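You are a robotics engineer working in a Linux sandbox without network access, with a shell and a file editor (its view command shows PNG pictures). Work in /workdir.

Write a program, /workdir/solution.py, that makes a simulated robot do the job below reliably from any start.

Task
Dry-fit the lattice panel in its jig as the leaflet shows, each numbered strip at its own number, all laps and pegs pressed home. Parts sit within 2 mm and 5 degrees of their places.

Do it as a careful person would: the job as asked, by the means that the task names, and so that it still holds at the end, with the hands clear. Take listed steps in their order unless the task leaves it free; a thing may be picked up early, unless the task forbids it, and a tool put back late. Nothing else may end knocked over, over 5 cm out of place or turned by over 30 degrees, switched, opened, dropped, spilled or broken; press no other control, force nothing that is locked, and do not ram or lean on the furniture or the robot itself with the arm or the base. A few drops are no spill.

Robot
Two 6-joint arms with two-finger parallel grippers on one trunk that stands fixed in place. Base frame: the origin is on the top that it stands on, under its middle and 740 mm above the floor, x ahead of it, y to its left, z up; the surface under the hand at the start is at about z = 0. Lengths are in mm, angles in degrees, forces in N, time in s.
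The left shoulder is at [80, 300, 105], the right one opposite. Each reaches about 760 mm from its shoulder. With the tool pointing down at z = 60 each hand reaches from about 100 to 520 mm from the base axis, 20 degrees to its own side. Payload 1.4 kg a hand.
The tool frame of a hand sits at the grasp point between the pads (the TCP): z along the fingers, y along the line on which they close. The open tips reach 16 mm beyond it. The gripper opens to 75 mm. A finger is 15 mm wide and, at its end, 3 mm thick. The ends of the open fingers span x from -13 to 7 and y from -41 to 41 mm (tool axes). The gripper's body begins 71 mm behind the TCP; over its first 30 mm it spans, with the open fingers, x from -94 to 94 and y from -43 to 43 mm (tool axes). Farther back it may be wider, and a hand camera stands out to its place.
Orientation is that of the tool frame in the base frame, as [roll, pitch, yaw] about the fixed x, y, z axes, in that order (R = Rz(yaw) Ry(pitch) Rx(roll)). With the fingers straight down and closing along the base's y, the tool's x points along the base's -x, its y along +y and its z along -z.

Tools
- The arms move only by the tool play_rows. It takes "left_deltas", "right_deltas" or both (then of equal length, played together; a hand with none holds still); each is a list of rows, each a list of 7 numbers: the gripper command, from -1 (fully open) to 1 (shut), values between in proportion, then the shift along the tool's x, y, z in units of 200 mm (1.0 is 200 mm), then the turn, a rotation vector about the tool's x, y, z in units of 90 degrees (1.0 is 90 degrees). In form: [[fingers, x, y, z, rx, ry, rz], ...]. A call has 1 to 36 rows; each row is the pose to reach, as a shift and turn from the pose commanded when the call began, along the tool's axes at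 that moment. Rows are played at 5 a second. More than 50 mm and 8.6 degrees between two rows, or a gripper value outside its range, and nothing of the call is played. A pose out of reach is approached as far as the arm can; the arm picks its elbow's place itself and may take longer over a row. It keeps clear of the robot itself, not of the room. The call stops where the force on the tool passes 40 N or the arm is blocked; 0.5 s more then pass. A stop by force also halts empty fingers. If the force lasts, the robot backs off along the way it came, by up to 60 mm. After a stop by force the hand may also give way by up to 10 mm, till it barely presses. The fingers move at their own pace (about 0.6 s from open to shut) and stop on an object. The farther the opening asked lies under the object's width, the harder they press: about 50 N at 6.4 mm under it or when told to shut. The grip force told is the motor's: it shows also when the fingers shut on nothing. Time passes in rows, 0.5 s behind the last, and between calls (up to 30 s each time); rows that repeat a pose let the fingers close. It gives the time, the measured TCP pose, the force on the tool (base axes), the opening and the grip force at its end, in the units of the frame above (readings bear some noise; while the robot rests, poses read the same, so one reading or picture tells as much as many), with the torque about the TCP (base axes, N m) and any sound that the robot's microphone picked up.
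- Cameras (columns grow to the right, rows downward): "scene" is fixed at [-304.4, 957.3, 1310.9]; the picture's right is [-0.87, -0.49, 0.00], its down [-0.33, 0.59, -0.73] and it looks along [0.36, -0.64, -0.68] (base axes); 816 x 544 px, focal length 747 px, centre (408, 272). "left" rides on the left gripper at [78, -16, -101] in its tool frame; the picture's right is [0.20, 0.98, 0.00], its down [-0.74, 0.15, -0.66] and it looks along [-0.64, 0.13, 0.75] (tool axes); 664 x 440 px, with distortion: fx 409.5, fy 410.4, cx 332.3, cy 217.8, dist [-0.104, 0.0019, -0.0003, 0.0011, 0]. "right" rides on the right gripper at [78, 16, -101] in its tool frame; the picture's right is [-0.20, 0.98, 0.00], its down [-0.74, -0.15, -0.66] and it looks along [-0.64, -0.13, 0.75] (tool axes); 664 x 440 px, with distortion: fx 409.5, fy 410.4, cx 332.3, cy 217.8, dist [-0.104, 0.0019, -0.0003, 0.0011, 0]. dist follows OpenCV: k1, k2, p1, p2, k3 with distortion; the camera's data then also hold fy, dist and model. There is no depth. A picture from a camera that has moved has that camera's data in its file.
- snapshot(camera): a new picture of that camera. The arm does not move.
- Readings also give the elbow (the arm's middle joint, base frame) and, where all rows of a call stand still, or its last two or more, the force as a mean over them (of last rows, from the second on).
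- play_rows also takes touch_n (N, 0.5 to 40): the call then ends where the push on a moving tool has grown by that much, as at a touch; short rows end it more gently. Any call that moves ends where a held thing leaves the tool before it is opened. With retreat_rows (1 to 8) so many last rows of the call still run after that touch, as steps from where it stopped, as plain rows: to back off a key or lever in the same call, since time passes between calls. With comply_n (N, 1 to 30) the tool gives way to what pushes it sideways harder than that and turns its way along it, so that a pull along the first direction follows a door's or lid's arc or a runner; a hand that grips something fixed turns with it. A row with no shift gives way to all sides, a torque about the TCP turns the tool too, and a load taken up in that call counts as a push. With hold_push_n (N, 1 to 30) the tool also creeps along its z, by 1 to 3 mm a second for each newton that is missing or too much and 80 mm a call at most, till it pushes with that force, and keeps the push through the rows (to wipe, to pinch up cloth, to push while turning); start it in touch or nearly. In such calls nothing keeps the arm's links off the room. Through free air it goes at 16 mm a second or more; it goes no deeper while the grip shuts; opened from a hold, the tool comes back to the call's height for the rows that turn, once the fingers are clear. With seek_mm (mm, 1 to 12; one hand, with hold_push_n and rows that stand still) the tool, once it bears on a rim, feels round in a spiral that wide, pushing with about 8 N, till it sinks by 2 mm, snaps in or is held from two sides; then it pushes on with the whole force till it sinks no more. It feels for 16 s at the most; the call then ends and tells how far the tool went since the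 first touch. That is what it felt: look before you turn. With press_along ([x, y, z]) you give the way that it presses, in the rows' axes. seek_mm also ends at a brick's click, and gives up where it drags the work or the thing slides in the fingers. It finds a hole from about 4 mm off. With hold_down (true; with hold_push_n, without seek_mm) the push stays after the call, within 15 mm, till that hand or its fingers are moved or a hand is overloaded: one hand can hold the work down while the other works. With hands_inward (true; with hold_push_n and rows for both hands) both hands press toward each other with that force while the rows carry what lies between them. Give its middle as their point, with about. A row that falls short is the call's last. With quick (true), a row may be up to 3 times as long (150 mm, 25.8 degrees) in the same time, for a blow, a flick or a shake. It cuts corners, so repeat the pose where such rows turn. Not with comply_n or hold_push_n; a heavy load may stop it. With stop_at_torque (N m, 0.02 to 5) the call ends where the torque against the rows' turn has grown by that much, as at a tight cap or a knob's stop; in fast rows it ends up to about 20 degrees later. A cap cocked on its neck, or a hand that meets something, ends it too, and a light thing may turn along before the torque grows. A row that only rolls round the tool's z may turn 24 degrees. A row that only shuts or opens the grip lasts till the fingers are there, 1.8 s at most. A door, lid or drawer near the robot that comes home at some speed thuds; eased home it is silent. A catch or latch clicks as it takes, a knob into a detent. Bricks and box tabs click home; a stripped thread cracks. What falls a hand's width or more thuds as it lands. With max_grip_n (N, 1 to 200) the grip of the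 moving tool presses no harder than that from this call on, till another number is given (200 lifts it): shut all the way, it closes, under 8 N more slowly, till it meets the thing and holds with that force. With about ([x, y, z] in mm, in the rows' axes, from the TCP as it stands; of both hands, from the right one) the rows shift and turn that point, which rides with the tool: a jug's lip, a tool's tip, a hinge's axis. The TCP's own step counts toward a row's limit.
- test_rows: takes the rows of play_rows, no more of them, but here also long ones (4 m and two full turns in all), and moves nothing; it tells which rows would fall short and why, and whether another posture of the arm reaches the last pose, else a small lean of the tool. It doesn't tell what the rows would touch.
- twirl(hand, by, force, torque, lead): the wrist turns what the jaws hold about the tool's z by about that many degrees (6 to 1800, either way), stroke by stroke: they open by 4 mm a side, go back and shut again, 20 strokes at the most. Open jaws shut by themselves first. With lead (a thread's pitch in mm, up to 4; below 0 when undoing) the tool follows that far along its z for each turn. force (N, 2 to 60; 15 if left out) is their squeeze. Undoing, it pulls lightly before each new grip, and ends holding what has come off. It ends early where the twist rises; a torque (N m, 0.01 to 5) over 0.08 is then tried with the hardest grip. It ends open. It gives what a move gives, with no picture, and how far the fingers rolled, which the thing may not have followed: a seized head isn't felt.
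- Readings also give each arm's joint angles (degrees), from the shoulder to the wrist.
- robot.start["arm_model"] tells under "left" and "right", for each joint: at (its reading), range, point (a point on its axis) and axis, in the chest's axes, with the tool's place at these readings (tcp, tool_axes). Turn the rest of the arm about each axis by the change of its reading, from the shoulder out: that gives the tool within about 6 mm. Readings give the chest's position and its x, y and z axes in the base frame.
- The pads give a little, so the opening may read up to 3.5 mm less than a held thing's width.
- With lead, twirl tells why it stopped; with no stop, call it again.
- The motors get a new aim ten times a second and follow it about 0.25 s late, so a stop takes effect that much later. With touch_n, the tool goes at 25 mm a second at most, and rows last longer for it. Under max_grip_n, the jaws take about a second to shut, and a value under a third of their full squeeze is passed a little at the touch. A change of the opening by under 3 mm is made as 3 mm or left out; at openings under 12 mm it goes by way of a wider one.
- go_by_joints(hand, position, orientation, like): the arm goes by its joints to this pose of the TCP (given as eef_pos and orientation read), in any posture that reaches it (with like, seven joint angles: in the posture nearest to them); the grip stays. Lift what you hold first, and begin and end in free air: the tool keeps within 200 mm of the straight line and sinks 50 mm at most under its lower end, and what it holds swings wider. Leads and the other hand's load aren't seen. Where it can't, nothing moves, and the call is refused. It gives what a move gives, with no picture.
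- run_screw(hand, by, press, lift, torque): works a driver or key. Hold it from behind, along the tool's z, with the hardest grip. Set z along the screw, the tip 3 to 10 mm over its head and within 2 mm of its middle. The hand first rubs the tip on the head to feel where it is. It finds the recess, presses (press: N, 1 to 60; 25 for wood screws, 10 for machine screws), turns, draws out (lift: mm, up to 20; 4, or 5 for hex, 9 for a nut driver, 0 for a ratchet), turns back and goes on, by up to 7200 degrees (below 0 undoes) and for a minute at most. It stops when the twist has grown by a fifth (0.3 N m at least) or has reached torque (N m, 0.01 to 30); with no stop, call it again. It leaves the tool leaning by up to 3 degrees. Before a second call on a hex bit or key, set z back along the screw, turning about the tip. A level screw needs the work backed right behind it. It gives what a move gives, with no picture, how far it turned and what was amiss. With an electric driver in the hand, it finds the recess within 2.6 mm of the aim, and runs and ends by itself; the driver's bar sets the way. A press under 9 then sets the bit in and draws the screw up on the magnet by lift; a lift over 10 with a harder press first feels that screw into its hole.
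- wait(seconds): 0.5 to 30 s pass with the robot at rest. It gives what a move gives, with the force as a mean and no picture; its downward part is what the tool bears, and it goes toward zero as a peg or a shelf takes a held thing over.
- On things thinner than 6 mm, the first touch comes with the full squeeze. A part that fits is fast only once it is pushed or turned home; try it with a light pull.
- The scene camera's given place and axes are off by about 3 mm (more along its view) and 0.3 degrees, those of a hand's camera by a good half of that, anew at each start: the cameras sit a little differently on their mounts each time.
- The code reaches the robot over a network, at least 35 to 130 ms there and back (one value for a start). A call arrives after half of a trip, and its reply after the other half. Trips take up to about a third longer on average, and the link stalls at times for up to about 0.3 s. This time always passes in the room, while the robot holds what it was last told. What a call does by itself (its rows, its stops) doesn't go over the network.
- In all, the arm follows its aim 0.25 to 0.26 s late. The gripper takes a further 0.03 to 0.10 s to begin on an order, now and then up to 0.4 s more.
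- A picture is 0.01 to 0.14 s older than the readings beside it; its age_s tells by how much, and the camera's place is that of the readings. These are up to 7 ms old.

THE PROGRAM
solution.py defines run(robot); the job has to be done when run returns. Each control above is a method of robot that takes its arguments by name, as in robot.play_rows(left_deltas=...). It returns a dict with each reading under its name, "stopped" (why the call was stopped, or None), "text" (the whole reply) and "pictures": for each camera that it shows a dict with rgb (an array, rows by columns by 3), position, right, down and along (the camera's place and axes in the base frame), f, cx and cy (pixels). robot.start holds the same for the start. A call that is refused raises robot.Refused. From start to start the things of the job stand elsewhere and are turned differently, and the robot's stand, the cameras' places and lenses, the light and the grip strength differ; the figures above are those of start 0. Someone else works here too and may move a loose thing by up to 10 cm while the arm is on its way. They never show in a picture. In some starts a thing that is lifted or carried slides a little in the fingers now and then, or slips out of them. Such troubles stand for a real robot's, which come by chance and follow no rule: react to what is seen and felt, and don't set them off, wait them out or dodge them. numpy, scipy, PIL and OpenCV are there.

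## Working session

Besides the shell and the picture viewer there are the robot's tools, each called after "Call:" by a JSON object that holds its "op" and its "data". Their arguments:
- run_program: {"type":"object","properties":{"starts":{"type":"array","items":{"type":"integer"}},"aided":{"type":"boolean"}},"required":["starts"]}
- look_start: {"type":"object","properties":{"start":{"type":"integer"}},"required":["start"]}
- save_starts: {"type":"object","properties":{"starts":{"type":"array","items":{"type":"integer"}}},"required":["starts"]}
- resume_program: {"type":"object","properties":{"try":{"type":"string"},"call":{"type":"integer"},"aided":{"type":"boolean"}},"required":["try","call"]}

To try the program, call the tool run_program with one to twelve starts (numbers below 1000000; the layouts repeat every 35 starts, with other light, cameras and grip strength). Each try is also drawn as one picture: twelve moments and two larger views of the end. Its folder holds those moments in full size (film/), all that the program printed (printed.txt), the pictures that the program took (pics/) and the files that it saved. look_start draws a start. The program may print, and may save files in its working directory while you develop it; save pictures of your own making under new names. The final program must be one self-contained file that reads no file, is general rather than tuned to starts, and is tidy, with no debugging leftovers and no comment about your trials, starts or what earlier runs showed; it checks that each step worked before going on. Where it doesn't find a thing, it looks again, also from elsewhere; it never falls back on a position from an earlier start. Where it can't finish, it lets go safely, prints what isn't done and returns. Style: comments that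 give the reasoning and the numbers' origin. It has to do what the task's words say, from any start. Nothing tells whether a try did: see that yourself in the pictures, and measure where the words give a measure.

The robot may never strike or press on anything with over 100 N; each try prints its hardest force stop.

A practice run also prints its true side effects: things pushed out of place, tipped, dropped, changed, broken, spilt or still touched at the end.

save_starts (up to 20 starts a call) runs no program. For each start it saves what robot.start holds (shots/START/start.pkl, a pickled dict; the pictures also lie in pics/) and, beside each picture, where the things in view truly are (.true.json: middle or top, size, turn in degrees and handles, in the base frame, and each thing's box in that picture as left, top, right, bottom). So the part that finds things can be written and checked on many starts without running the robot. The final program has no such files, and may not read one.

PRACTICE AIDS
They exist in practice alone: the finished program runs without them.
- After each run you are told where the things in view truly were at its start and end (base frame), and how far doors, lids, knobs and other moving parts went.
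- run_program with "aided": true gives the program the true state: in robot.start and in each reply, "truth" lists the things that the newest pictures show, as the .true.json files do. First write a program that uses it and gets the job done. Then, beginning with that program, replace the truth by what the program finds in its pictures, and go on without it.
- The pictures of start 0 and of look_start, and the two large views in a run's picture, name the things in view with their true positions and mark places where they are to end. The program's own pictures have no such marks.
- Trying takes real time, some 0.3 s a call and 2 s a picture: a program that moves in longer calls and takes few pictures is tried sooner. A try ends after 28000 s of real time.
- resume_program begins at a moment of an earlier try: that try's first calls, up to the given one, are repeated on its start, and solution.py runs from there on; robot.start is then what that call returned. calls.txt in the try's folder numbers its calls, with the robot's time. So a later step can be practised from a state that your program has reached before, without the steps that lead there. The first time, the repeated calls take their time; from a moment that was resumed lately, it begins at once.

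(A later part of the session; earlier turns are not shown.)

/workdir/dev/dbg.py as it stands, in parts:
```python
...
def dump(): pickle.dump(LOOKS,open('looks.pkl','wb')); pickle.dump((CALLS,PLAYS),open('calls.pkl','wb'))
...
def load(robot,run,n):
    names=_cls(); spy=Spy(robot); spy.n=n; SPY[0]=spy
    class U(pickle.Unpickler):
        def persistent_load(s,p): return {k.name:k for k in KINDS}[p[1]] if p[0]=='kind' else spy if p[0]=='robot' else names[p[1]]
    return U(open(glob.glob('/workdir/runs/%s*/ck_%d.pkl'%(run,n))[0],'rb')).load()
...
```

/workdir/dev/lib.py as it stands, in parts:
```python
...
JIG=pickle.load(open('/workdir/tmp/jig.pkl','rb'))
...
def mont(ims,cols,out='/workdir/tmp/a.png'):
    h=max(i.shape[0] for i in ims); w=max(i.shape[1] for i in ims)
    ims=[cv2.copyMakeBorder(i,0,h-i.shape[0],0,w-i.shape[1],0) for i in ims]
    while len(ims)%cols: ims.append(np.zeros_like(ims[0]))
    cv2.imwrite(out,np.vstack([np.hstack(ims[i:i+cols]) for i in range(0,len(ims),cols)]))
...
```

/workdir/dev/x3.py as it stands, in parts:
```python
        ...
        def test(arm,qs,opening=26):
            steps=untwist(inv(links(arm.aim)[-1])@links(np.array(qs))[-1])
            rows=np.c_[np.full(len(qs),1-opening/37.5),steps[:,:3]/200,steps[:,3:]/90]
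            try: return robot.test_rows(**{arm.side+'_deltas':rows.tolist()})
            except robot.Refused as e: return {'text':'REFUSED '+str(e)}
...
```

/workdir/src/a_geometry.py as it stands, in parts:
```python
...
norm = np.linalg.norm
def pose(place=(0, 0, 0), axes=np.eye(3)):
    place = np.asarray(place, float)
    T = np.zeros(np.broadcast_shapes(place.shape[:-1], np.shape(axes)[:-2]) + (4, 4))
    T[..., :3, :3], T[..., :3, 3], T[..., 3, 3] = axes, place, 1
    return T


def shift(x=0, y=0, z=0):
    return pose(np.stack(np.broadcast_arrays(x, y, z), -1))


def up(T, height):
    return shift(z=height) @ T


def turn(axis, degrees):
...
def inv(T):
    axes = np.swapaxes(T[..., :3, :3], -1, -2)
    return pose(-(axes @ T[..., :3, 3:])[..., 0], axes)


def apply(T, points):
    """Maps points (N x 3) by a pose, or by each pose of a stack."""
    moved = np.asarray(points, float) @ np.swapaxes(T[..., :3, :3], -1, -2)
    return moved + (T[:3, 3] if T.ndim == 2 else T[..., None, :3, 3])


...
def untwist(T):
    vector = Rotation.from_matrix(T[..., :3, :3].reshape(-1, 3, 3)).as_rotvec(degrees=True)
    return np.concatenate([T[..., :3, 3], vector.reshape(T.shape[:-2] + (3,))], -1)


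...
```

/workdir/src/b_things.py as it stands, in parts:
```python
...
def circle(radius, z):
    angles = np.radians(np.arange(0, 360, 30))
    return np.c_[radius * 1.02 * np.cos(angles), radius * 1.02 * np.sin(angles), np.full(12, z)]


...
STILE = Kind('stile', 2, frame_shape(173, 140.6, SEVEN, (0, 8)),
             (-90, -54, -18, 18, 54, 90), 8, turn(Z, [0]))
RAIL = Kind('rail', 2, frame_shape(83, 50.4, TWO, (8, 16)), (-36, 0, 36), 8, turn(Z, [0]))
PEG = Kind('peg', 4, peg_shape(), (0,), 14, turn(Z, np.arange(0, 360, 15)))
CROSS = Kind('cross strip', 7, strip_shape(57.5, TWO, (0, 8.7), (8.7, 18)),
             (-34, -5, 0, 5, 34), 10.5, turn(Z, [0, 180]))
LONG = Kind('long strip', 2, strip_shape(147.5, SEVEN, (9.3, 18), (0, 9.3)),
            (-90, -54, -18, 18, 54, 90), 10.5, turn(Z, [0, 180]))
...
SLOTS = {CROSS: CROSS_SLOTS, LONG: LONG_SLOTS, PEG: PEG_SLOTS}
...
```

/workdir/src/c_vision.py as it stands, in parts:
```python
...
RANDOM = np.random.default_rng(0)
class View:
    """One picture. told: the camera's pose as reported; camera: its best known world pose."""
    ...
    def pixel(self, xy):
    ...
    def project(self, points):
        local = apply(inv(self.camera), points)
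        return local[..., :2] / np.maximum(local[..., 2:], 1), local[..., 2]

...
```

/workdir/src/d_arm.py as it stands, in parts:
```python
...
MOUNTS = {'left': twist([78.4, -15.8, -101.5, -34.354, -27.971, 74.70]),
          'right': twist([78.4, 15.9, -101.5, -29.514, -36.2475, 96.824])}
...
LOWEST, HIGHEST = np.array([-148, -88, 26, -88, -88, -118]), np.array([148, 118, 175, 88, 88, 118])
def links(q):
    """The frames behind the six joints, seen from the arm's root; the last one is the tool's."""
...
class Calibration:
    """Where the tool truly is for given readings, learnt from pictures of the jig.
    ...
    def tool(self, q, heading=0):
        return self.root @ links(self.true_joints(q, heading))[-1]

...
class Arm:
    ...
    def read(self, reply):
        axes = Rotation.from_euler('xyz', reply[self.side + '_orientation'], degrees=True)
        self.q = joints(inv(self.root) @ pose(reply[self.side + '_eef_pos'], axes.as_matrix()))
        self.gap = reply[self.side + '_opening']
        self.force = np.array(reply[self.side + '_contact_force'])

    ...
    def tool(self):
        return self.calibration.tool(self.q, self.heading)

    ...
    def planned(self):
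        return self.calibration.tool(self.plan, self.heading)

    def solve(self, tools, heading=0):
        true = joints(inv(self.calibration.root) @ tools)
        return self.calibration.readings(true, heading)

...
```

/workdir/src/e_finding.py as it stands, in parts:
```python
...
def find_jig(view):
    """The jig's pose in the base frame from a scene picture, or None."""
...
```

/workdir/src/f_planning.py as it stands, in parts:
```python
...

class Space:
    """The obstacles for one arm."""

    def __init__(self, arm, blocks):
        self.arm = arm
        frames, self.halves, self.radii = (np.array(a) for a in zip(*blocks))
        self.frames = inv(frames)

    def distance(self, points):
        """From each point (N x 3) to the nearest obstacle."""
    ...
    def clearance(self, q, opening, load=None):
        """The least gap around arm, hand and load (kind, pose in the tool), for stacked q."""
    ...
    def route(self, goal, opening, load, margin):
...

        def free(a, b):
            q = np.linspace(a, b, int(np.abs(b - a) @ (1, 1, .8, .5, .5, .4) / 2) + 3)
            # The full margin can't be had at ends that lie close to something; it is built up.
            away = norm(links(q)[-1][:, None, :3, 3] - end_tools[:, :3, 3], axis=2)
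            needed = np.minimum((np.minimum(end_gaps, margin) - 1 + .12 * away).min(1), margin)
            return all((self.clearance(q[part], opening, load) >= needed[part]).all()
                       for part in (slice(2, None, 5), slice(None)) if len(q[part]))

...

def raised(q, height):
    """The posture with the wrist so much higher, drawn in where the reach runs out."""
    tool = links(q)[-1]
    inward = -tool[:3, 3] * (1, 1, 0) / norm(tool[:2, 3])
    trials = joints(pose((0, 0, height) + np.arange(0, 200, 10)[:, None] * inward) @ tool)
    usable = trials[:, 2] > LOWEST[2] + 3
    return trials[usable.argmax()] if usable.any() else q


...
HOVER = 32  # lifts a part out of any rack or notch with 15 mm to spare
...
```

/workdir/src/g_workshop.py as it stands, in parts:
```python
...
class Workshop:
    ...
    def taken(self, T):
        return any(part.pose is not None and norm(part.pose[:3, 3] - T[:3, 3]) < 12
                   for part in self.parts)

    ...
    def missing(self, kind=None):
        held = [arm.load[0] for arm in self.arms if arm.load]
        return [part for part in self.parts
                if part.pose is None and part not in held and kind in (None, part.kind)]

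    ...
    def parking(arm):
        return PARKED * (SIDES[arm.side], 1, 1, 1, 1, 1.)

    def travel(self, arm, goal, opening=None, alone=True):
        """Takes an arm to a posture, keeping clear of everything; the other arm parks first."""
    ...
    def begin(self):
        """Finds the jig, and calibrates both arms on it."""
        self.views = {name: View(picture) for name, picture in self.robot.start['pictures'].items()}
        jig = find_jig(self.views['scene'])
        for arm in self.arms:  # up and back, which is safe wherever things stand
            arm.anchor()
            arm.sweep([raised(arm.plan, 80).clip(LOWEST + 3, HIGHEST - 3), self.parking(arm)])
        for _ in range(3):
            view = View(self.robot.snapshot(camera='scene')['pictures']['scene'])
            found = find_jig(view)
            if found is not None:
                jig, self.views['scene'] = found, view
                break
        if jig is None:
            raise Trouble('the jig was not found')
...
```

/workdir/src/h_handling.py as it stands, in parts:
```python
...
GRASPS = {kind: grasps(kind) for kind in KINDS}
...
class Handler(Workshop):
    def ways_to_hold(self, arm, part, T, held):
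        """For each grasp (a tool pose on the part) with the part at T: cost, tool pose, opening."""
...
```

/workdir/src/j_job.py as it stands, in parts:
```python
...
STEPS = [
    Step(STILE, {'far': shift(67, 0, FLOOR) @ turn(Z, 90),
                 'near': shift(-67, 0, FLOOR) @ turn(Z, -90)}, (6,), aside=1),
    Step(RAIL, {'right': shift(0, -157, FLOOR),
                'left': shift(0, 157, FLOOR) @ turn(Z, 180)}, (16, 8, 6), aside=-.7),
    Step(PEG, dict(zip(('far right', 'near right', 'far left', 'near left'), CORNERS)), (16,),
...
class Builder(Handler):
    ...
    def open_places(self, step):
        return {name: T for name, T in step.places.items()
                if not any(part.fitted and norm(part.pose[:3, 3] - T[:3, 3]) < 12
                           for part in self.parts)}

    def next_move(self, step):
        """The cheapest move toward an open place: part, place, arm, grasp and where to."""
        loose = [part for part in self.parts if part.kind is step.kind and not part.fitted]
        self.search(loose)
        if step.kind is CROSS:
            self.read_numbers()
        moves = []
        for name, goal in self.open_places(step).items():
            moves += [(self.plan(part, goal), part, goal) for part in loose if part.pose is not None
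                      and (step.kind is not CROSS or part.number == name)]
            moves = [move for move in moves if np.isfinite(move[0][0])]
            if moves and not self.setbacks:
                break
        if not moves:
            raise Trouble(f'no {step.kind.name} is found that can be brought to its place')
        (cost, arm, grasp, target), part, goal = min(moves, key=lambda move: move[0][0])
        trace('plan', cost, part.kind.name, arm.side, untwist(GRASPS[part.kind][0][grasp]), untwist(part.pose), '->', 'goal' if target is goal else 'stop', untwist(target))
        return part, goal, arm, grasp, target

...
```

```bash
cd /workdir && head -c 2500 tmp/truth.txt; ls shots | tr '\n' ' '; ls shots/0 shots/0/pics; python3 -c "
import pickle;J=pickle.load(open('tmp/jig.pkl','rb'));print(type(J));print(list(J.items())[:2] if hasattr(J,'items') else J[:2])"; ls tmp; cat shots/0/pics/*scene*.true.json | head -c 1500
```

```text
== 0 L [393.6, 295.9, 115.2] R [396.8, -296.2, 120.0] cam [-304.4  957.3 1310.9] 747.3 [0.2, 0.2, 105.2]
    corner peg (267,220,23|-90) (312,220,23|-90) (357,220,23|-90) (402,220,23|-90)
    frame rail (231,-585,8|168) (445,-674,8|-120)
    frame stile (369,-467,8|3) (518,-535,8|0)
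    long notched strip (461,-185,16|-90) (499,-185,16|-90)
    numbered cross strip (96,164,9|19) (253,105,16|-90) (376,105,16|-90) (434,194,9|174) (458,105,16|-90)
== 1 L [215.8, 614.3, 111.7] R [396.8, -296.0, 119.9] cam [-339.8  800.7 1146.6] 747.3 [-0.0, 0.2, 105.1]
    corner peg (267,520,23|-90) (312,520,23|-90) (357,520,23|-90)
    frame rail (284,-330,8|71) (463,-299,8|35)
    frame stile (321,-109,8|-1) (358,-179,8|2)
    long notched strip (461,115,16|-90) (499,115,16|-90)
    numbered cross strip (139,462,9|-165) (253,405,16|-90) (294,405,16|-90) (335,405,16|-90) (376,405,16|-90) (417,405,16|-90) (458,405,16|-90)
== 2 L [394.7, 295.9, 114.4] R [396.9, -295.7, 120.1] cam [ -54.2 -382.7 1136.7] 698.0 [0.1, 0.0, 104.9]
    corner peg (267,220,23|-90) (312,220,23|-90) (357,220,23|-90)
    frame rail (316,-583,8|27) (567,-577,8|-131)
    frame stile (250,-419,8|1) (372,-472,8|0)
    long notched strip (461,-185,16|-90) (499,-185,16|-90)
    numbered cross strip (128,120,9|-46) (253,105,16|-90) (294,105,16|-90) (335,105,16|-90) (376,105,16|-90) (417,105,16|-90) (458,105,16|-90)
== 3 L [395.8, 295.7, 114.9] R [397.0, -296.2, 120.1] cam [-238.4  571.  1255.3] 747.3 [0.0, -0.1, 104.9]
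    corner peg (267,420,23|-90) (312,420,23|-90) (357,420,23|-90)
    frame rail (352,-410,8|60) (513,-419,8|-45)
    frame stile (321,-219,8|-5) (346,-291,8|-2)
    long notched strip (461,15,16|-90) (499,15,16|-90)
    numbered cross strip (147,181,9|-69) (253,305,16|-90) (310,222,9|6) (335,305,16|-90) (376,305,16|-90) (417,305,16|-90) (458,305,16|-90)
== 4 L [205.9, 621.9, 113.2] R [396.5, -295.5, 120.7] cam [-175.6  674.   869. ] 547.8 [0.1, -0.4, 105.0]
    corner peg (267,520,23|-90) (312,520,23|-90) (357,520,23|-90)
    frame rail (228,-333,8|129) (381,-292,8|137)
    frame stile (170,-106,8|-2) (298,-176,8|-176)
    long notched strip (461,115,16|-90) (499,115,16|-90)
    numbered cross strip (126,455,9|129) (253,405,16|-90) (294,405,16|-90) (335,405,16|-90) (376,405,16|-90) (417,405,16|-90) (590,442,9|-89)
== 5 L [189.0, 627.8, 112.5] R [398.2, -295.7, 119.7] cam [-100.4   18.2  624.3] 390.4 [0.1, 0.1, 105.0]
    corner peg (217,570,23|-90) (262,570,23|-90) (307,570,23|-90)
    frame ra0 1 10 11 12 13 14 15 16 17 18 19 2 20 21 22 23 24 25 26 27 28 29 3 30 31 32 33 34 4 5 6 7 8 9 shots/0:
pics
start.pkl

shots/0/pics:
000_left.json
000_left.png
000_left.true.json
000_right.json
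000_right.png
000_right.true.json
000_scene.json
000_scene.png
000_scene.true.json
<class 'dict'>
[(0, (310, -185)), (1, (310, 115))]
a.png
b.png
ba.pkl
bar.pkl
cams.pkl
jig.pkl
k1.py
keep.pkl
p1.py
p2.py
p3.py
p4.py
p5.py
truth.txt
v1.py
v2.py
v3.py
{"time_s": 0.0, "things": [{"name": "frame stile", "centre": [369.0, -467.0, 8.0], "size": [346.0, 32.0, 16.0], "yaw": 3.0, "tilt": 0, "foot_top_z": [0.0, 16.0], "box": [392, 207, 504, 248]}, {"name": "frame rail", "centre": [231.0, -585.0, 8.0], "size": [166.0, 32.0, 16.0], "yaw": 168.0, "tilt": 0, "foot_top_z": [0.0, 16.0], "box": [522, 214, 544, 233]}, {"name": "frame stile", "centre": [518.0, -535.0, 8.0], "size": [346.0, 32.0, 16.0], "yaw": 0.0, "tilt": 0, "foot_top_z": [0.0, 16.0], "box": [364, 176, 472, 220]}, {"name": "frame rail", "centre": [445.0, -674.0, 8.0], "size": [166.0, 32.0, 16.0], "yaw": -120.0, "tilt": 0, "foot_top_z": [0.0, 16.0], "box": [433, 170, 469, 190]}, {"name": "numbered cross strip", "centre": [96.0, 164.0, 9.0], "size": [115.0, 6.0, 18.0], "yaw": 19.0, "tilt": 0, "foot_top_z": [0.0, 18.0], "box": [407, 431, 457, 446]}, {"name": "numbered cross strip", "centre": [253.0, 105.0, 16.0], "size": [115.0, 6.0, 18.0], "yaw": -90.0, "tilt": 0, "foot_top_z": [7.0, 25.0], "box": [382, 366, 393, 383]}, {"name": "numbered cross strip", "centre": [376.0, 105.0, 16.0], "size": [115.0, 6.0, 18.0], "yaw": -90.0, "tilt": 0, "foot_top_z": [7.0, 25.0], "box": [315, 373, 323, 385]}, {"name": "numbered cross strip", "centre": [434.0, 194.0, 9.0], "size": [115.0, 6.0, 18.0], "yaw": 174.0, "tilt": 0, "foot_top_z": [0.0, 18.0], "box": [267, 373, 308, 397]}, {"name": "numbered cross strip", "centre": [458.0, 105.0, 16.0], "size": [115.0, 6.0, 18.0], "yaw": -90.0, "tilt":
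```

View /workdir/start0/pics/000_scene.png

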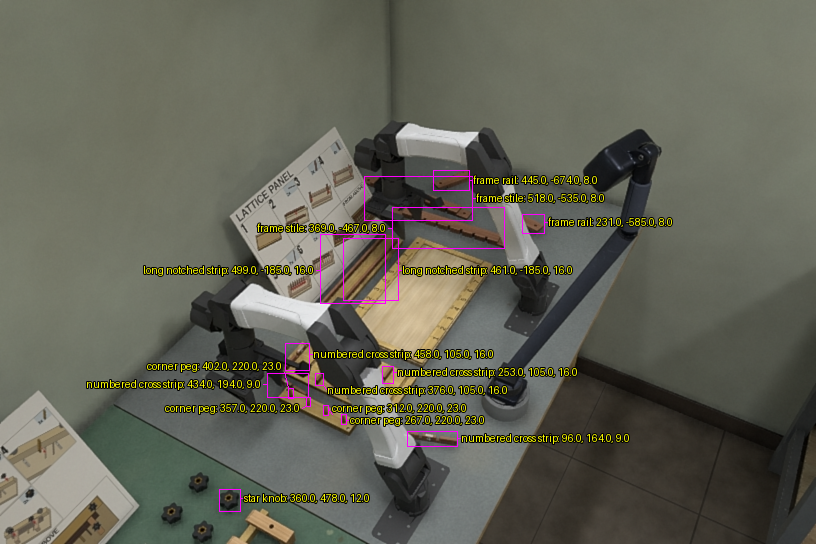

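```bash
cd /workdir && cat tmp/p5.py; python3 - <<'E'
import json,glob,pickle,numpy as np
J=pickle.load(open('tmp/jig.pkl','rb'))
for s in range(35):
    things=[]
    for f in glob.glob('shots/%d/pics/*.true.json'%s):
        for t in json.load(open(f))['things']:
            k=(t['name'],tuple(t['centre']),t['yaw'])
            if k not in things: things.append(k)
    out=[]
    for n,c,y in things:
        if c[2]<10 and ('strip' in n or 'frame' in n):
            r=min(np.hypot(c[0]-60,c[1]-sy) for sy in (300,-300))
            if r>470: out.append('%s(%d,%d|%d r%d a%d)'%(n.split()[1][:5],c[0],c[1],y,r,(y-np.degrees(np.arctan2(c[1]-np.sign(c[1])*300,c[0]-60))+90)%180-90))
    print(s,J[s],' '.join(out))
E
```

```text
exec(open('/workdir/dev/lib.py').read())
B,OK,qr=pickle.load(open('/workdir/tmp/keep.pkl','rb'))
root=shift(60,300,105)
def balls(q,op):
    fr=[root@T for T in links(q)]; hb=hand_balls('left',op)
    P=np.vstack([apply(fr[5],hb[:,:3])]+[apply(fr[k],np.array(b)[:,:3]) for k,b in LINK_BALLS.items() if k>1]); R=np.r_[hb[:,3],[b[3] for k,bb in LINK_BALLS.items() if k>1 for b in bb]]
    return P,R,fr
import pickle
BB=[(k,)+balls((a+b)/2,op)+(wy,) for k,a,b,op,wy,t in B]; OO=[(k,)+balls(q,op) for k,q,op in OK[::2]]
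def boxd(P,lo,hi): return norm(np.maximum(np.maximum(np.array(lo)-P,P-hi),0),axis=-1)
from scipy.optimize import minimize
def fitbox(name,sel,x0):
    PB=np.array([b[1] for b in BB if sel(b)]); RB=np.array([b[2] for b in BB if sel(b)])
    PO=np.array([o[1] for o in OO]); RO=np.array([o[2] for o in OO])
    c=(np.array(x0[:3])+x0[3:6])/2; keep=(norm(PO-c,axis=2)-RO).min(1)<200; PO,RO=PO[keep],RO[keep]
    def g(x,P,R): return (boxd(P,x[:3],x[3:6])-R).min(1)-x[6]
    def f(x): return np.log1p((g(x,PB,RB)/5)**2).sum()+np.log1p((np.minimum(g(x,PO,RO),0)/5)**2).sum()
    r=minimize(f,x0,method='Powell'); print(name,r.x.round(),r.fun); print(np.sort(g(r.x,PB,RB)).round()); print(np.sort(g(r.x,PO,RO))[:15].round())
fitbox('oth',lambda b:b[0]==2 and 'body' in b[4] and b[3][5][1,3]<-120,[24,-400,0,96,-200,60,20])
fitbox('oth',lambda b:b[0]==2 and 'body' in b[4] and b[3][5][1,3]<-120,[50,-310,0,70,-290,100,60])
for b in BB:
    if b[0]==2 and b[3][5][1,3]<-120:
        P,R=b[1],b[2]; d=boxd(P,(60,-300,0),(60,-300,100))-R; i=d.argmin(); print(b[4][-10:],i,(P[i]-(60,-300,0)).round(),R[i].round(),d[i].round(), (b[3][5][:3,3]-(60,-300,0)).round())
0 (310, -185) stile(518,-535|0 r514 a27) rail(445,-674|-120 r536 a-75)
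1 (310, 115) 
2 (310, -185) rail(567,-577|-131 r577 a77)
3 (310, 15) 
4 (310, 115) cross(590,442|-89 r548 a76)
5 (260, 165) 
6 (160, -235) 
7 (310, -85) cross(557,299|-79 r497 a-78)
8 (260, -135) rail(524,-549|165 r526 a13)
9 (310, 15) rail(606,-389|135 r553 a-35)
10 (310, -135) 
11 (160, -235) 
12 (310, -85) 
13 (310, -135) rail(423,-602|179 r472 a38)
14 (260, -135) rail(527,-487|-176 r503 a25)
15 (310, -185) rail(575,-532|32 r564 a56)
16 (310, -185) 
17 (310, -185) rail(625,-604|72 r641 a-79)
18 (310, -85) rail(599,-550|9 r594 a33)
19 (260, -235) rail(430,-678|80 r528 a-54)
20 (310, -185) rail(393,-648|-96 r481 a-49) rail(528,-652|-46 r585 a-9)
21 (210, -185) 
22 (160, -235) 
23 (210, -185) 
24 (310, -35) rail(528,-497|151 r507 a-6)
25 (310, -185) rail(500,-657|153 r566 a12)
26 (310, -185) rail(483,-644|-173 r545 a46)
27 (310, 115) 
28 (310, -185) rail(493,-572|10 r511 a42) cross(582,70|173 r570 a16)
29 (260, -135) rail(565,-546|-125 r561 a80)
30 (310, -35) rail(610,-463|140 r573 a-23)
31 (310, -135) stile(512,-479|-1 r486 a20)
32 (310, -85) 
33 (310, 115) 
34 (310, -85) stile(462,-584|-164 r492 a51)
```

```bash
cd /workdir && cat > dev/mock.py <<'E'
exec(open('/workdir/dev/lib.py').read())
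def trace(*a): pass
NAMES={'frame stile':STILE,'frame rail':RAIL,'corner peg':PEG,'numbered cross strip':CROSS,'long notched strip':LONG}
class Fake:
    Refused=KeyError
    def __init__(s,n): s.start=pickle.load(open('/workdir/shots/%d/start.pkl'%n,'rb'))
def mock(n,seed=None):
    w=Builder(Fake(n)); w.base=inv(shift(*JIG[n]))
    w.views={name: View(p) for name,p in w.robot.start['pictures'].items()}
    rs=np.random.default_rng(seed)
    for a in w.arms:
        a.calibration=Calibration(w.base@a.root,MOUNTS[a.side]); a.calibration.sightings=[(np.zeros(6),)]*3
        if seed is not None: a.calibration.z=rs.normal(size=30)*.8
        a.q=a.plan=a.aim=w.parking(a); a.adrift=False
        def play(aims,a=a): a.q=a.aim=a.plan; a.gap=a.load[0].kind.width if a.load else a.opening
        a.play=play
    seen=[]
    for f in glob.glob('/workdir/shots/%d/pics/*.true.json'%n):
        for t in json.load(open(f))['things']:
            k=(t['name'],tuple(t['centre']),t['yaw'])
            if t['name'] in NAMES and k not in seen: seen.append(k)
    for name,c,yaw in seen:
        kind=NAMES[name]; T=w.base@shift(c[0],c[1],round(c[2]-kind.height/2))@turn(Z,yaw)
        for slot in SLOTS.get(kind,[]):
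            if norm(slot[:3,3]-T[:3,3])<5: T=slot
        w.missing(kind)[0].pose=T
    for kind,slots in SLOTS.items():
        for slot in slots:
            if w.missing(kind) and not w.taken(slot): w.missing(kind)[0].pose=slot
    for k,p in zip(rs.permutation(7),[p for p in w.parts if p.kind is CROSS]): p.tallies[k]=1
    for step in STEPS[:2]:
        for p,T in zip(w.missing(step.kind),step.places.values()): p.pose=T; p.fitted=True
    w.search=lambda x: True; w.read_numbers=lambda: None
    return w
def play_out(w,log):
    for _ in range(60):
        step=next((s for s in STEPS if w.open_places(s)),None)
        if step is None: return True
        try:
            part,goal,arm,grasp,target=w.next_move(step)
            kind=part.kind
            c0,(tool,),(op,)=w.ways_to_hold(arm,part,part.pose,GRASPS[kind][0][[grasp]])
            held=inv(part.pose)@tool
            w.travel(arm,arm.solve(up(tool,HOVER)),op)
            arm.load=part,inv(held); part.pose=None; arm.gap=kind.width
            (c1,),(tool,),_=w.ways_to_hold(arm,part,up(target,2.5),held[None])
            w.travel(arm,arm.solve(up(tool,HOVER-2.5)))
            part.pose=up(tool,-2.5)@inv(held); arm.load=None; part.fitted=target is goal; arm.opening=kind.width+9
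            c=c0[0]+c1+GRASPS[kind][1][grasp]
            if target is not goal: log.append('%s:stop'%kind.name[:4])
            if c>9: log.append('%s:%.0f'%(kind.name[:4],c))
            w.setbacks=0
        except Trouble as t:
            log.append('!!'+str(t)); w.setbacks+=1
            for a in w.arms:
                if a.load: a.load[0].pose=a.planned@a.load[1]; a.load[0].pose[2,3]-=HOVER; a.load=None
            if w.setbacks>1:
                for p in w.parts:
                    if p.kind is step.kind and not p.fitted:
                        log.append('at %s'%untwist(inv(w.base)@p.pose)[[0,1,5]].round())
                for p,T in zip([p for p in w.parts if p.kind is step.kind and not p.fitted],w.open_places(step).values()): p.pose=T; p.fitted=True
                w.setbacks=0
if __name__=='__main__':
    for n in map(int,sys.argv[1:]):
        t=time.time(); log=[]; w=mock(n); play_out(w,log); print(n,JIG[n],'%.0fs'%(time.time()-t),' '.join(log),flush=True)
E
export OMP_NUM_THREADS=1; (timeout 560 python3 dev/mock.py $(seq 0 2 34) > tmp/m0.txt 2>&1 &  timeout 560 python3 dev/mock.py $(seq 1 2 34) > tmp/m1.txt 2>&1; wait); cat tmp/m0.txt tmp/m1.txt | sort -n | sed 's/is found that can be brought to its place//g' | cut -c1-330
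```

```text
0 (310, -185) 10s stil:stop rail:stop !!no rail  !!no rail  at [ 445. -674. -120.] cros:stop
1 (310, 115) 5s rail:stop
2 (310, -185) 8s !!no rail  !!no rail  at [ 567. -577. -131.]
3 (310, 15) 6s stil:stop rail:stop
4 (310, 115) 7s rail:stop rail:stop !!no cross strip  !!no cross strip  at [590. 442. -89.]
5 (260, 165) 6s rail:stop
6 (160, -235) 18s !!no free way for the right arm !!no free way for the right arm at [-132.  -62.  142.] at [103.  55.  90.] at [185.  55.  90.] at [226.  55.  90.] at [267.  55.  90.] !!no free way for the right arm !!no free way for the right arm at [ 311. -235.   90.] at [ 349. -235.   90.]
7 (310, -85) 17s stil:stop peg:stop
8 (260, -135) 22s stil:stop peg:stop
9 (310, 15) 6s stil:stop
10 (310, -135) 18s stil:stop peg:stop
11 (160, -235) 9s cros:stop !!no cross strip  !!no cross strip  at [-101.    6.  -60.] at [267.  55.  90.] long:12
12 (310, -85) 18s peg:stop
13 (310, -135) 19s peg:stop
14 (260, -135) 20s peg:stop
15 (310, -185) 8s rail:stop
16 (310, -185) 9s rail:stop
17 (310, -185) 10s rail:stop !!no rail  !!no rail  at [ 625. -604.   72.]
18 (310, -85) 18s stil:stop rail:stop peg:stop
19 (260, -235) 5s 
20 (310, -185) 9s rail:stop
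21 (210, -185) 19s rail:stop !!no free way for the right arm !!no free way for the right arm at [-75. -68.  96.] at [ 67. -40.  84.] at [ 232.   13. -177.] at [235. 105.  90.] at [317. 105.  90.] at [358. 105.  90.] !!no free way for the right arm
22 (160, -235) 31s !!no free way for the left arm cros:stop !!no free way for the left arm !!no free way for the left arm !!no free way for the left arm at [-92.  25. -72.] at [267.  55.  90.] at [308.  55.  90.] long:10
23 (210, -185) 40s rail:stop !!no free way for the left arm !!no free way for the left arm !!no free way for the left arm !!no free way for the left arm at [ -36.   74. -170.] at [ 67. 175.   0.] at [235. 105.  90.] at [358. 105.  90.]
24 (310, -35) 5s stil:stop
25 (310, -185) 9s 
26 (310, -185) 7s 
27 (310, 115) 5s rail:stop
28 (310, -185) 8s rail:stop
29 (260, -135) 20s rail:stop !!no rail  !!no rail  at [ 565. -546. -125.] peg:stop
30 (310, -35) 6s stil:stop
31 (310, -135) 16s stil:stop peg:stop
32 (310, -85) 16s peg:stop
33 (310, 115) 5s stil:stop rail:stop
34 (310, -85) 15s peg:stop
```

```bash
cd /workdir && grep -A6 -E "^== (6|11|21|22|23) " tmp/truth.txt | grep -v "^--" | cut -c1-220; python3 - <<'E'
exec(open('/workdir/dev/lib.py').read())
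mont([cv2.imread('shots/%d/pics/000_scene.png'%n) for n in (6,11,21,22)],2)
E
```

```text
== 6 L [395.3, 295.7, 120.6] R [305.0, -296.6, 125.7] cam [-594.   841.3 1480.8] 747.3 [-0.0, 0.0, 104.8]
    frame rail (121,-664,8|-22)
    frame stile (188,-460,8|4) (241,-563,8|-4)
    leaflet (474,-235,133|-90)
    long notched strip (311,-235,16|-90) (349,-235,16|-90)
    numbered cross strip (-132,-62,9|142) (103,55,16|-90) (144,55,16|-90) (185,55,16|-90) (226,55,16|-90) (267,55,16|-90) (308,55,16|-90)
== 7 L [396.2, 295.8, 115.3] R [397.8, -295.9, 119.7] cam [-180.3 -452.6 1449.7] 747.3 [0.0, 0.2, 104.9]
== 11 L [397.2, 295.9, 111.0] R [304.5, -295.8, 126.1] cam [-259.6  591.   708.1] 666.7 [0.0, 0.0, 104.9]
    corner peg (117,170,23|-90) (162,170,23|-90) (207,170,23|-90)
    frame rail (99,-692,8|39) (316,-683,8|4)
    frame stile (98,-491,8|0) (210,-546,8|0)
    long notched strip (283,-274,9|89) (349,-235,16|-90)
    numbered cross strip (-101,6,9|-60) (26,158,9|162) (144,55,16|-90) (185,55,16|-90) (226,55,16|-90) (267,55,16|-90) (308,55,16|-90)
== 12 L [398.2, 296.0, 120.4] R [397.5, -295.9, 119.6] cam [-387.7  735.8  917.3] 747.3 [-0.0, -0.0, 105.1]
== 21 L [395.3, 295.4, 115.5] R [396.5, -296.3, 120.5] cam [-251.4  341.8  948.3] 611.2 [0.0, -0.1, 105.0]
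    corner peg (167,220,23|-90) (212,220,23|-90) (257,220,23|-90)
    frame rail (40,-544,8|76) (352,-662,8|-128)
    frame stile (264,-504,8|0) (271,-441,8|1)
    long notched strip (361,-185,16|-90) (399,-185,16|-90)
    numbered cross strip (-75,-68,9|96) (67,-40,9|84) (232,13,9|-177) (235,105,16|-90) (276,105,16|-90) (317,105,16|-90) (358,105,16|-90)
== 22 L [397.1, 295.5, 108.6] R [304.6, -296.3, 126.8] cam [-743.9  866.7 1343.4] 747.3 [0.1, -0.2, 105.0]
    corner peg (117,170,23|-90) (162,170,23|-90) (207,170,23|-90) (252,170,23|-90)
    frame rail (141,-711,8|-157)
    frame stile (98,-470,8|8) (243,-565,8|8)
    long notched strip (283,-200,9|92) (349,-235,16|-90)
    numbered cross strip (-92,25,9|-72) (103,55,16|-90) (144,55,16|-90) (185,55,16|-90) (226,55,16|-90) (267,55,16|-90) (308,55,16|-90)
== 23 L [395.3, 295.5, 113.6] R [398.0, -295.9, 120.3] cam [-64.6 314.1 986.1] 502.0 [0.2, -0.1, 105.0]
    corner peg (168,220,23|-90) (213,220,23|-90) (258,220,23|-90)
    frame rail (22,-554,8|111) (239,-644,8|101)
    frame stile (286,-426,8|3) (338,-508,8|179)
    long notched strip (361,-185,16|-90) (399,-185,16|-90)
    numbered cross strip (-36,74,9|-170) (67,175,9|0) (194,105,16|-90) (235,105,16|-90) (276,105,16|-90) (317,105,16|-90) (358,105,16|-90)
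== 24 L [395.9, 296.0, 109.5] R [398.5, -296.2, 119.3] cam [-24.  617.8 809.2] 608.1 [0.1, -0.2, 104.9]
```

View /workdir/tmp/a.png

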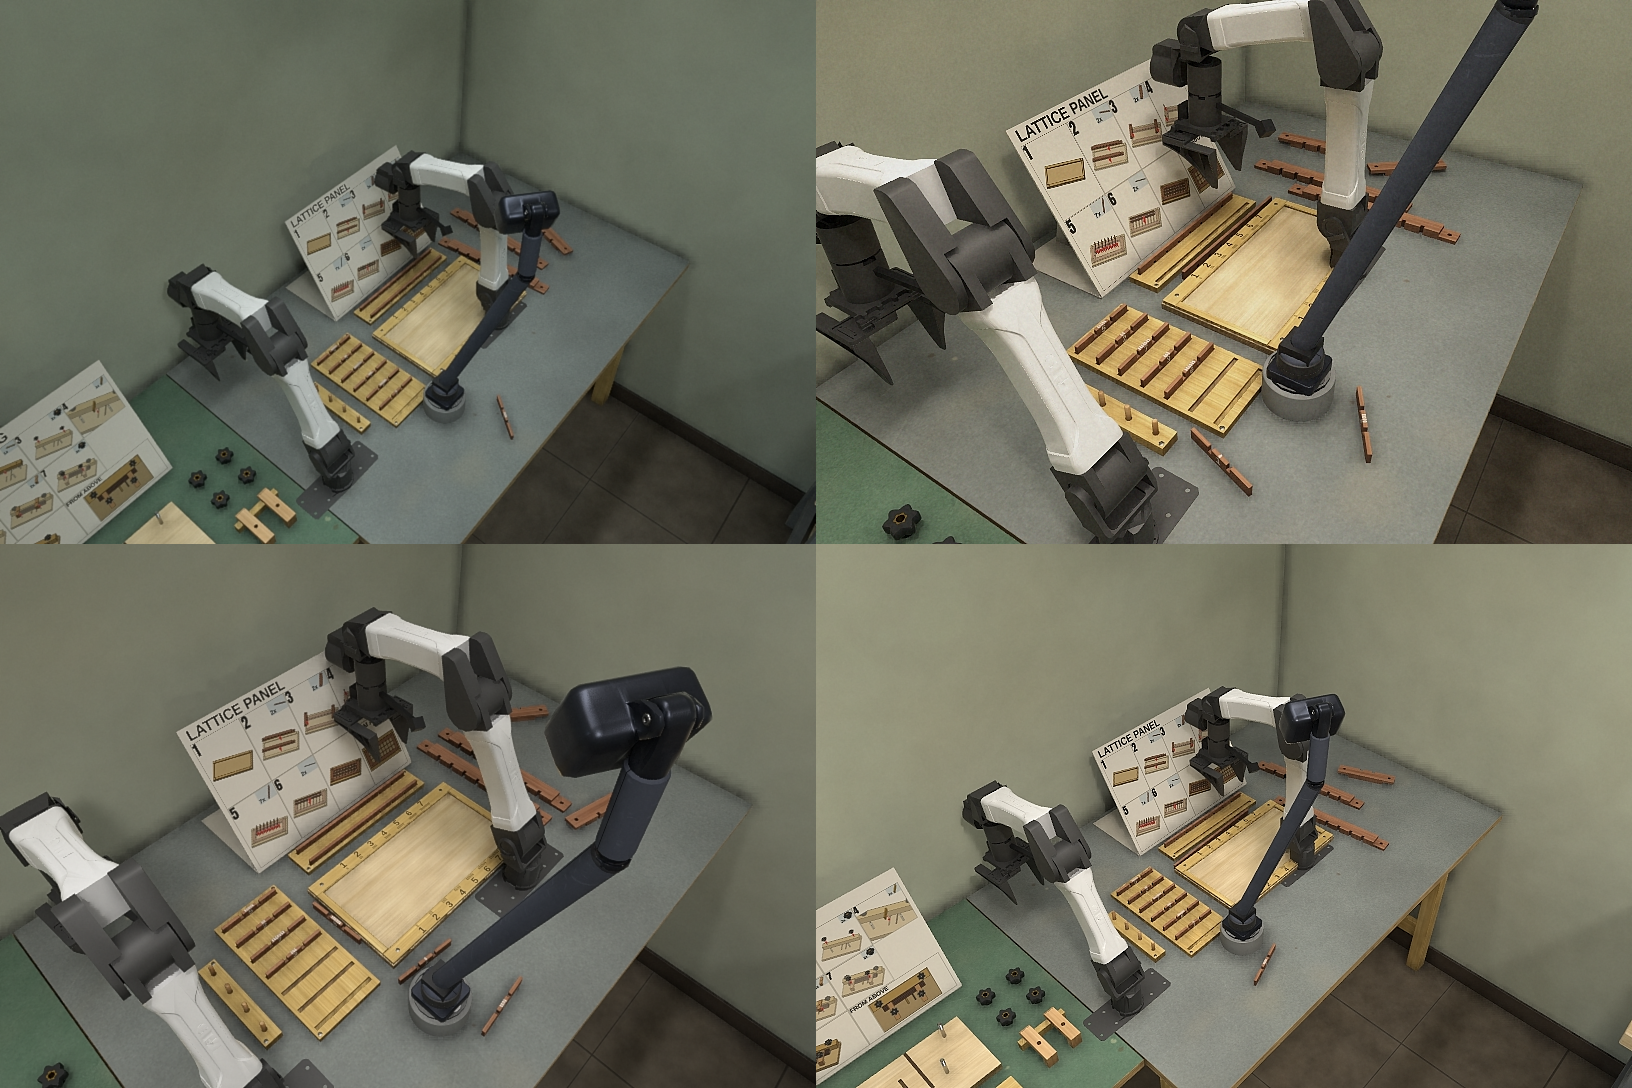

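```bash
cd /workdir && python3 - <<'E'
exec(open('/workdir/dev/mock.py').read().split("if __name__")[0])
ims=[]
for n in (6,11,22,21):
    w=mock(n); v=w.views['scene']; jig=find_jig(v); print(n,untwist(jig))
    im=cv2.resize(v.rgb[...,::-1].astype('u1'),None,fx=5,fy=5,interpolation=cv2.INTER_CUBIC)
    def P(p): return np.rint((v.pixel(v.project(np.array(p,float))[0])+.5)*5-.5).astype(np.int32)
    for z in (12,28): cv2.polylines(im,[P([(-83,-173,z),(-83,173,z),(-51,173,z),(-51,-173,z)])],True,(0,255,0),1)
    root=w.arms[1].calibration.root
    cv2.polylines(im,[P(apply(root,circle(40,-105+20)))],True,(255,0,255),1)
    c=P(root[None,:3,3]-(0,0,85))[0]
    ims.append(im[max(c[1]-300,0):c[1]+300,c[0]-400:c[0]+400])
mont(ims,2)
E
```

```text
6 [ 153.5  -224.7    -1.08    0.16    0.12   -0.02]
11 [ 160.03 -237.19    0.91   -0.14    0.09    0.14]
22 [ 148.   -229.68   -0.91    0.19    0.1    -0.4 ]
21 [ 211.83 -186.53    2.92   -0.04   -0.18   -0.23]
```

View /workdir/tmp/a.png

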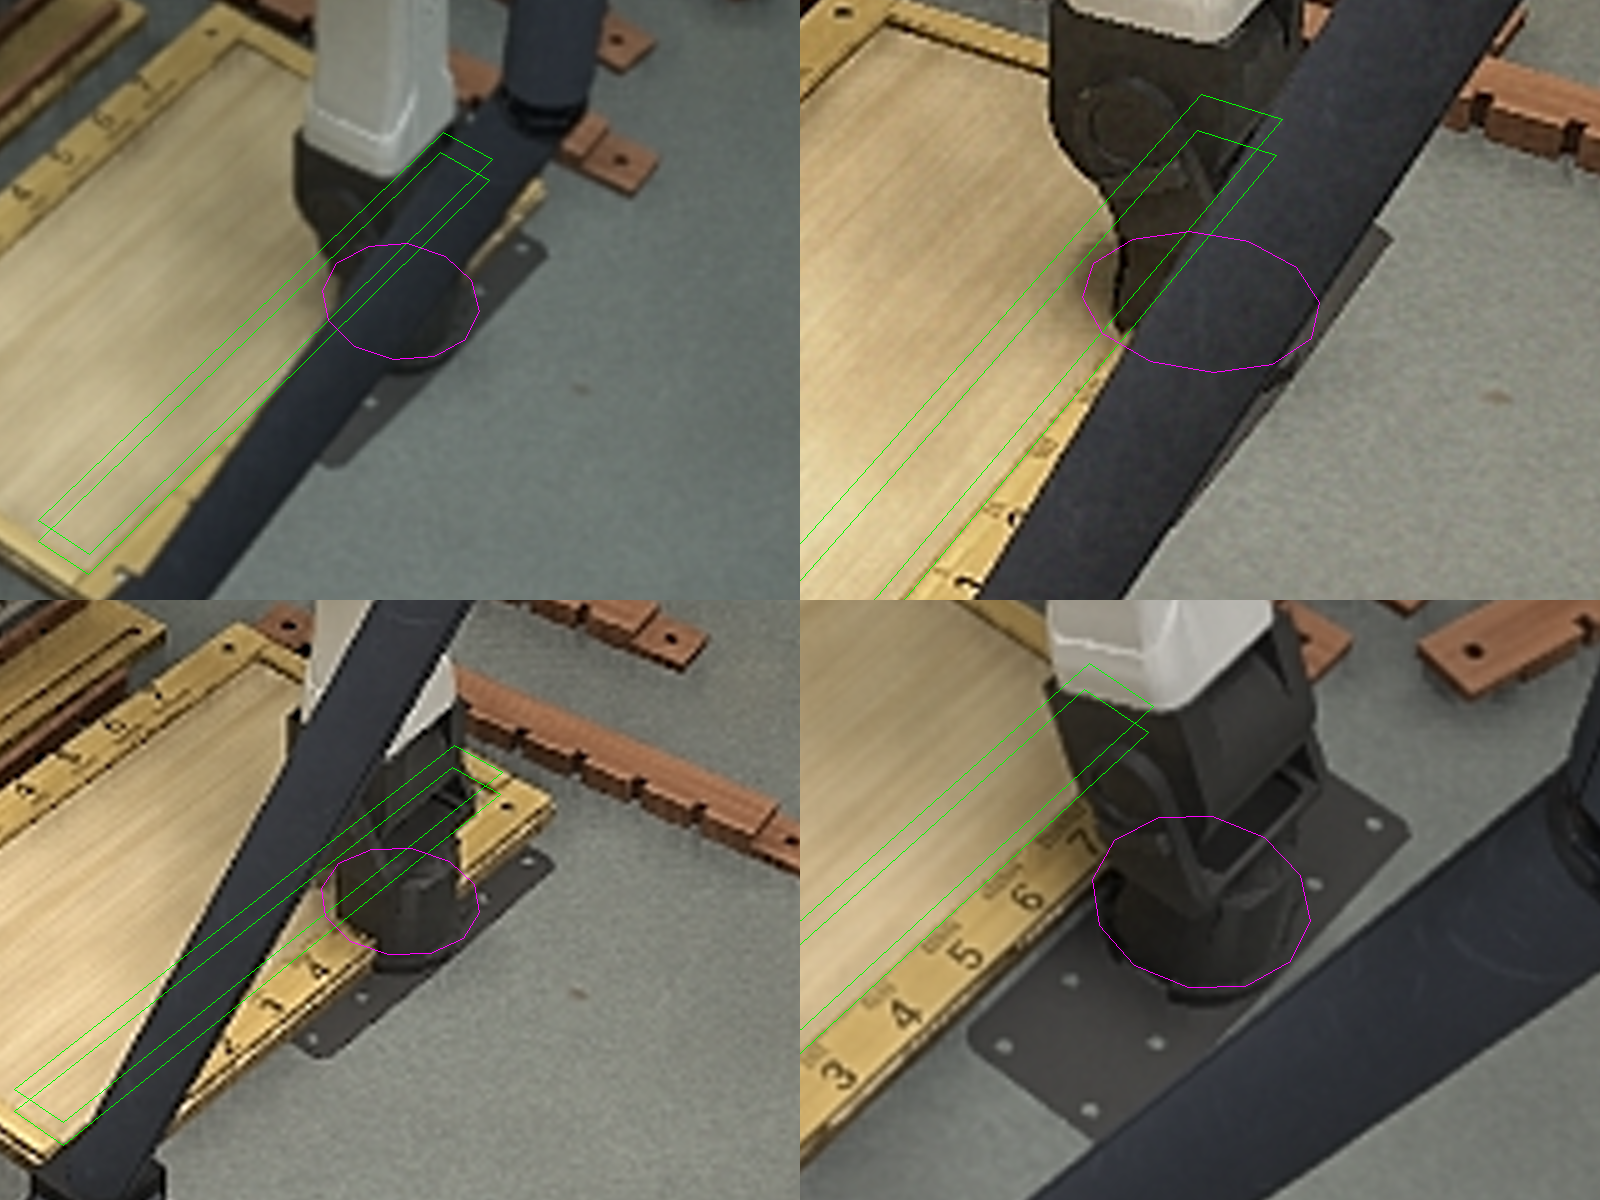

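```bash
cd /workdir
python3 - <<'E'
import re
s=open('src/f_planning.py').read()
a=s.index("        def free(a, b):"); b=s.index("def raised(q, height):")
new='''        def walk(a, b):
            """The postures from a toward b as far as they have room, and whether that is all."""
            q = np.linspace(a, b, int(np.abs(b - a) @ SWAY / 2) + 3)
            # The full margin can't be had at ends that lie close to something; it is built up.
            away = norm(links(q)[-1][:, None, :3, 3] - end_tools[:, :3, 3], axis=2)
            needed = np.minimum((np.minimum(end_gaps, margin) - 1 + .08 * away).min(1), margin)
            roomy = self.clearance(q, opening, load) >= needed
            return q[:max(roomy.argmin(), 1)] if not roomy.all() else q, roomy.all()

        def ways():
            """Straight, then over the top, then along two random trees that grow from the ends."""
            yield list(ends)
            for height in (30, 60, 90, 120):
                way = [ends[0], *(raised(q, height) for q in ends), goal]
                if walk(*way[:2])[1] and walk(*way[2:])[1]:
                    yield way
            trees = [[ends[0]]], [[goal]]
            for attempt in range(500):
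                own, other = trees[attempt % 2], trees[1 - attempt % 2]
                branch = own[-1 - int(len(own) * RANDOM.random() ** 2)]
                aim = raised(branch[-1], RANDOM.uniform(0, 120)) \\
                    + RANDOM.uniform(0, .4) * (other[0][0] - branch[-1]) \\
                    + RANDOM.normal(0, RANDOM.uniform(2, 15), 6) / SWAY ** 2
                steps = walk(branch[-1], aim.clip(LOWEST + 3, HIGHEST - 3))[0]
                if len(steps) > 3:
                    own.append(branch + [steps[-2]])
                    nearest = min(other, key=lambda each: np.abs(each[-1] - steps[-2]) @ SWAY)
                    if walk(steps[-2], nearest[-1])[1]:
                        yield (own[-1] + nearest[::-1])[::1 - 2 * (attempt % 2)]

        for way in ways():
            if all(walk(a, b)[1] for a, b in zip(way, way[1:])):
                for k in list(range(len(way) - 2, 0, -1)):
                    if walk(way[k - 1], way[k + 1])[1]:
                        del way[k]
                return way[1:]
        return None


'''
s=s[:a]+new+s[b:]
s=s.replace("return trials[usable.argmax()] if usable.any() else q","return trials[usable.argmax()].clip(LOWEST + 3, HIGHEST - 3) if usable.any() else q")
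s=s.replace('''class Space:
''','''SWAY = np.array([1, 1, .8, .5, .5, .4])  # how much a degree of each joint moves things about


class Space:
''')
open('src/f_planning.py','w').write(s)
E
sed -i 's/arm.sweep(\[raised(arm.plan, 80).clip(LOWEST + 3, HIGHEST - 3), self.parking(arm)\])/arm.sweep([raised(arm.plan, 80), self.parking(arm)])/' src/g_workshop.py
export OMP_NUM_THREADS=1; (timeout 560 python3 dev/mock.py 6 21 11 > tmp/m0.txt 2>&1 &  timeout 560 python3 dev/mock.py 22 23 > tmp/m1.txt 2>&1; wait); cat tmp/m0.txt tmp/m1.txt | sort -n | sed 's/is found that can be brought to its place//g' | cut -c1-330
```

```text
6 (160, -235) 63s !!no free way for the right arm !!no free way for the right arm at [-132.  -62.  142.] at [103.  55.  90.] at [144.  55.  90.] at [226.  55.  90.] at [308.  55.  90.] !!no free way for the right arm !!no free way for the right arm at [ 311. -235.   90.] at [ 349. -235.   90.]
11 (160, -235) 101s !!no free way for the left arm !!no free way for the left arm !!no free way for the left arm !!no free way for the left arm at [-101.    6.  -60.] at [ 26. 158. 162.] at [144.  55.  90.] at [226.  55.  90.] at [267.  55.  90.] !!no free way for the left arm !!no free way for the left arm at [ 283. -274.   89.
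21 (210, -185) 16s rail:stop cros:18 cros:stop
22 (160, -235) 12s cros:stop !!no cross strip  !!no cross strip  at [-92.  25. -72.] at [185.  55.  90.] long:10
23 (210, -185) 91s rail:stop !!no free way for the left arm !!no free way for the left arm !!no free way for the left arm !!no free way for the left arm at [ -36.   74. -170.] at [235. 105.  90.] at [276. 105.  90.] at [317. 105.  90.] at [358. 105.  90.] !!no free way for the left arm
```

Call:
{"op": "save_starts", "data": {"starts": [41,46,57]}}

```text
shots/41: start.pkl, pics/000_scene.true.json, pics/000_right.true.json, pics/000_left.true.json
shots/46: start.pkl, pics/000_scene.true.json, pics/000_right.true.json, pics/000_left.true.json
shots/57: start.pkl, pics/000_scene.true.json, pics/000_right.true.json, pics/000_left.true.json
```

```bash
cd /workdir && grep -ho '"long notched strip", "centre": [^]]*' shots/{41,46,57}/pics/*scene.true.json; cat > tmp/r1.py <<'E'
exec(open('/workdir/dev/mock.py').read().split("if __name__")[0])
n=int(sys.argv[1]); w=mock(n)
_route=Space.route
def route(self,goal,opening,load,margin):
    r=_route(self,goal,opening,load,margin)
    if r is None and margin==9:
        e=np.array([self.arm.plan,goal]); print('FAIL',self.arm.side,e,'gaps',self.clearance(e,opening,load),opening,load and load[0].name)
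        print(untwist(inv(w.base)@self.arm.calibration.tool(e)))
        pickle.dump((e,opening),open('/workdir/tmp/e.pkl','wb')); sys.exit()
    return r
Space.route=route
play_out(w,[])
E
export OMP_NUM_THREADS=1; for n in 23 6 11; do python3 tmp/r1.py $n; done
```

```text
"long notched strip", "centre": [311.0, -235.0, 16.0
"long notched strip", "centre": [349.0, -235.0, 16.0
"long notched strip", "centre": [283.0, -274.0, 9.0
"long notched strip", "centre": [349.0, -235.0, 16.0
"long notched strip", "centre": [283.0, -200.0, 9.0
"long notched strip", "centre": [349.0, -235.0, 16.0
FAIL left [[-125.92    9.77  112.07   65.38    7.07  -43.64]
 [ -80.22   33.23   76.21   68.43   10.04  -99.93]] gaps [-2.09 15.  ] 6.0 cross strip
[[ -42.51   72.85   56.3  -177.77  -15.55  -15.55]
 [ 203.39 -113.     68.3  -179.31    0.    -15.69]]
FAIL right [[ 31.19 -36.69 141.34  66.7   -5.14 -30.81]
 [130.52  18.16  99.01  62.66  -0.02  11.48]] gaps [13.5  19.39] 26.0 None
[[ 152.9  -235.     68.21   -0.    170.     -0.  ]
 [-131.8   -62.15   55.5   170.19  -58.6     0.  ]]
FAIL left [[-132.58    5.45  114.84   49.53   28.6    70.08]
 [ -65.13  -18.7   134.     45.94  -24.23  -50.91]] gaps [ 9.1 23. ] 6.0 cross strip
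[[-120.59   39.94   56.11   76.37  132.27  -20.46]
 [ 124.18   73.98   68.11  139.3    80.43  -37.33]]
```

```bash
cd /workdir && python3 - <<'E'
exec(open('/workdir/dev/mock.py').read().split("if __name__")[0])
ims=[]
for n in (11,21,23,5):
    w=mock(n); v=w.views['scene']; jig=find_jig(v)
    im=cv2.resize(v.rgb[...,::-1].astype('u1'),None,fx=3,fy=3,interpolation=cv2.INTER_CUBIC)
    def P(p): return np.rint((v.pixel(v.project(np.array(p,float))[0])+.5)*3-.5).astype(np.int32)
    B=w.base
    for r,z in ((47,0),(47,42),(36,70),(30,100)): cv2.polylines(im,[P(apply(B,circle(r,z)))],True,(255,0,255),1)
    for t in np.linspace(0,1,8):
        c=apply(B,[np.array((0,0,90))*(1-t)+t*np.array((-155,0,550))]); d=v.project(c)[1][0]
        cv2.circle(im,tuple(P(c)[0].tolist()),int(22*v.f/d*3),(0,255,0),1)
    c=P(apply(B,[(-30,0,200)]))[0]
    x=np.clip(c[0]-400,0,im.shape[1]-800); y=np.clip(c[1]-400,0,im.shape[0]-800)
    ims.append(im[y:y+800,x:x+800])
mont(ims,2)
E
```

```text
(no output)
```

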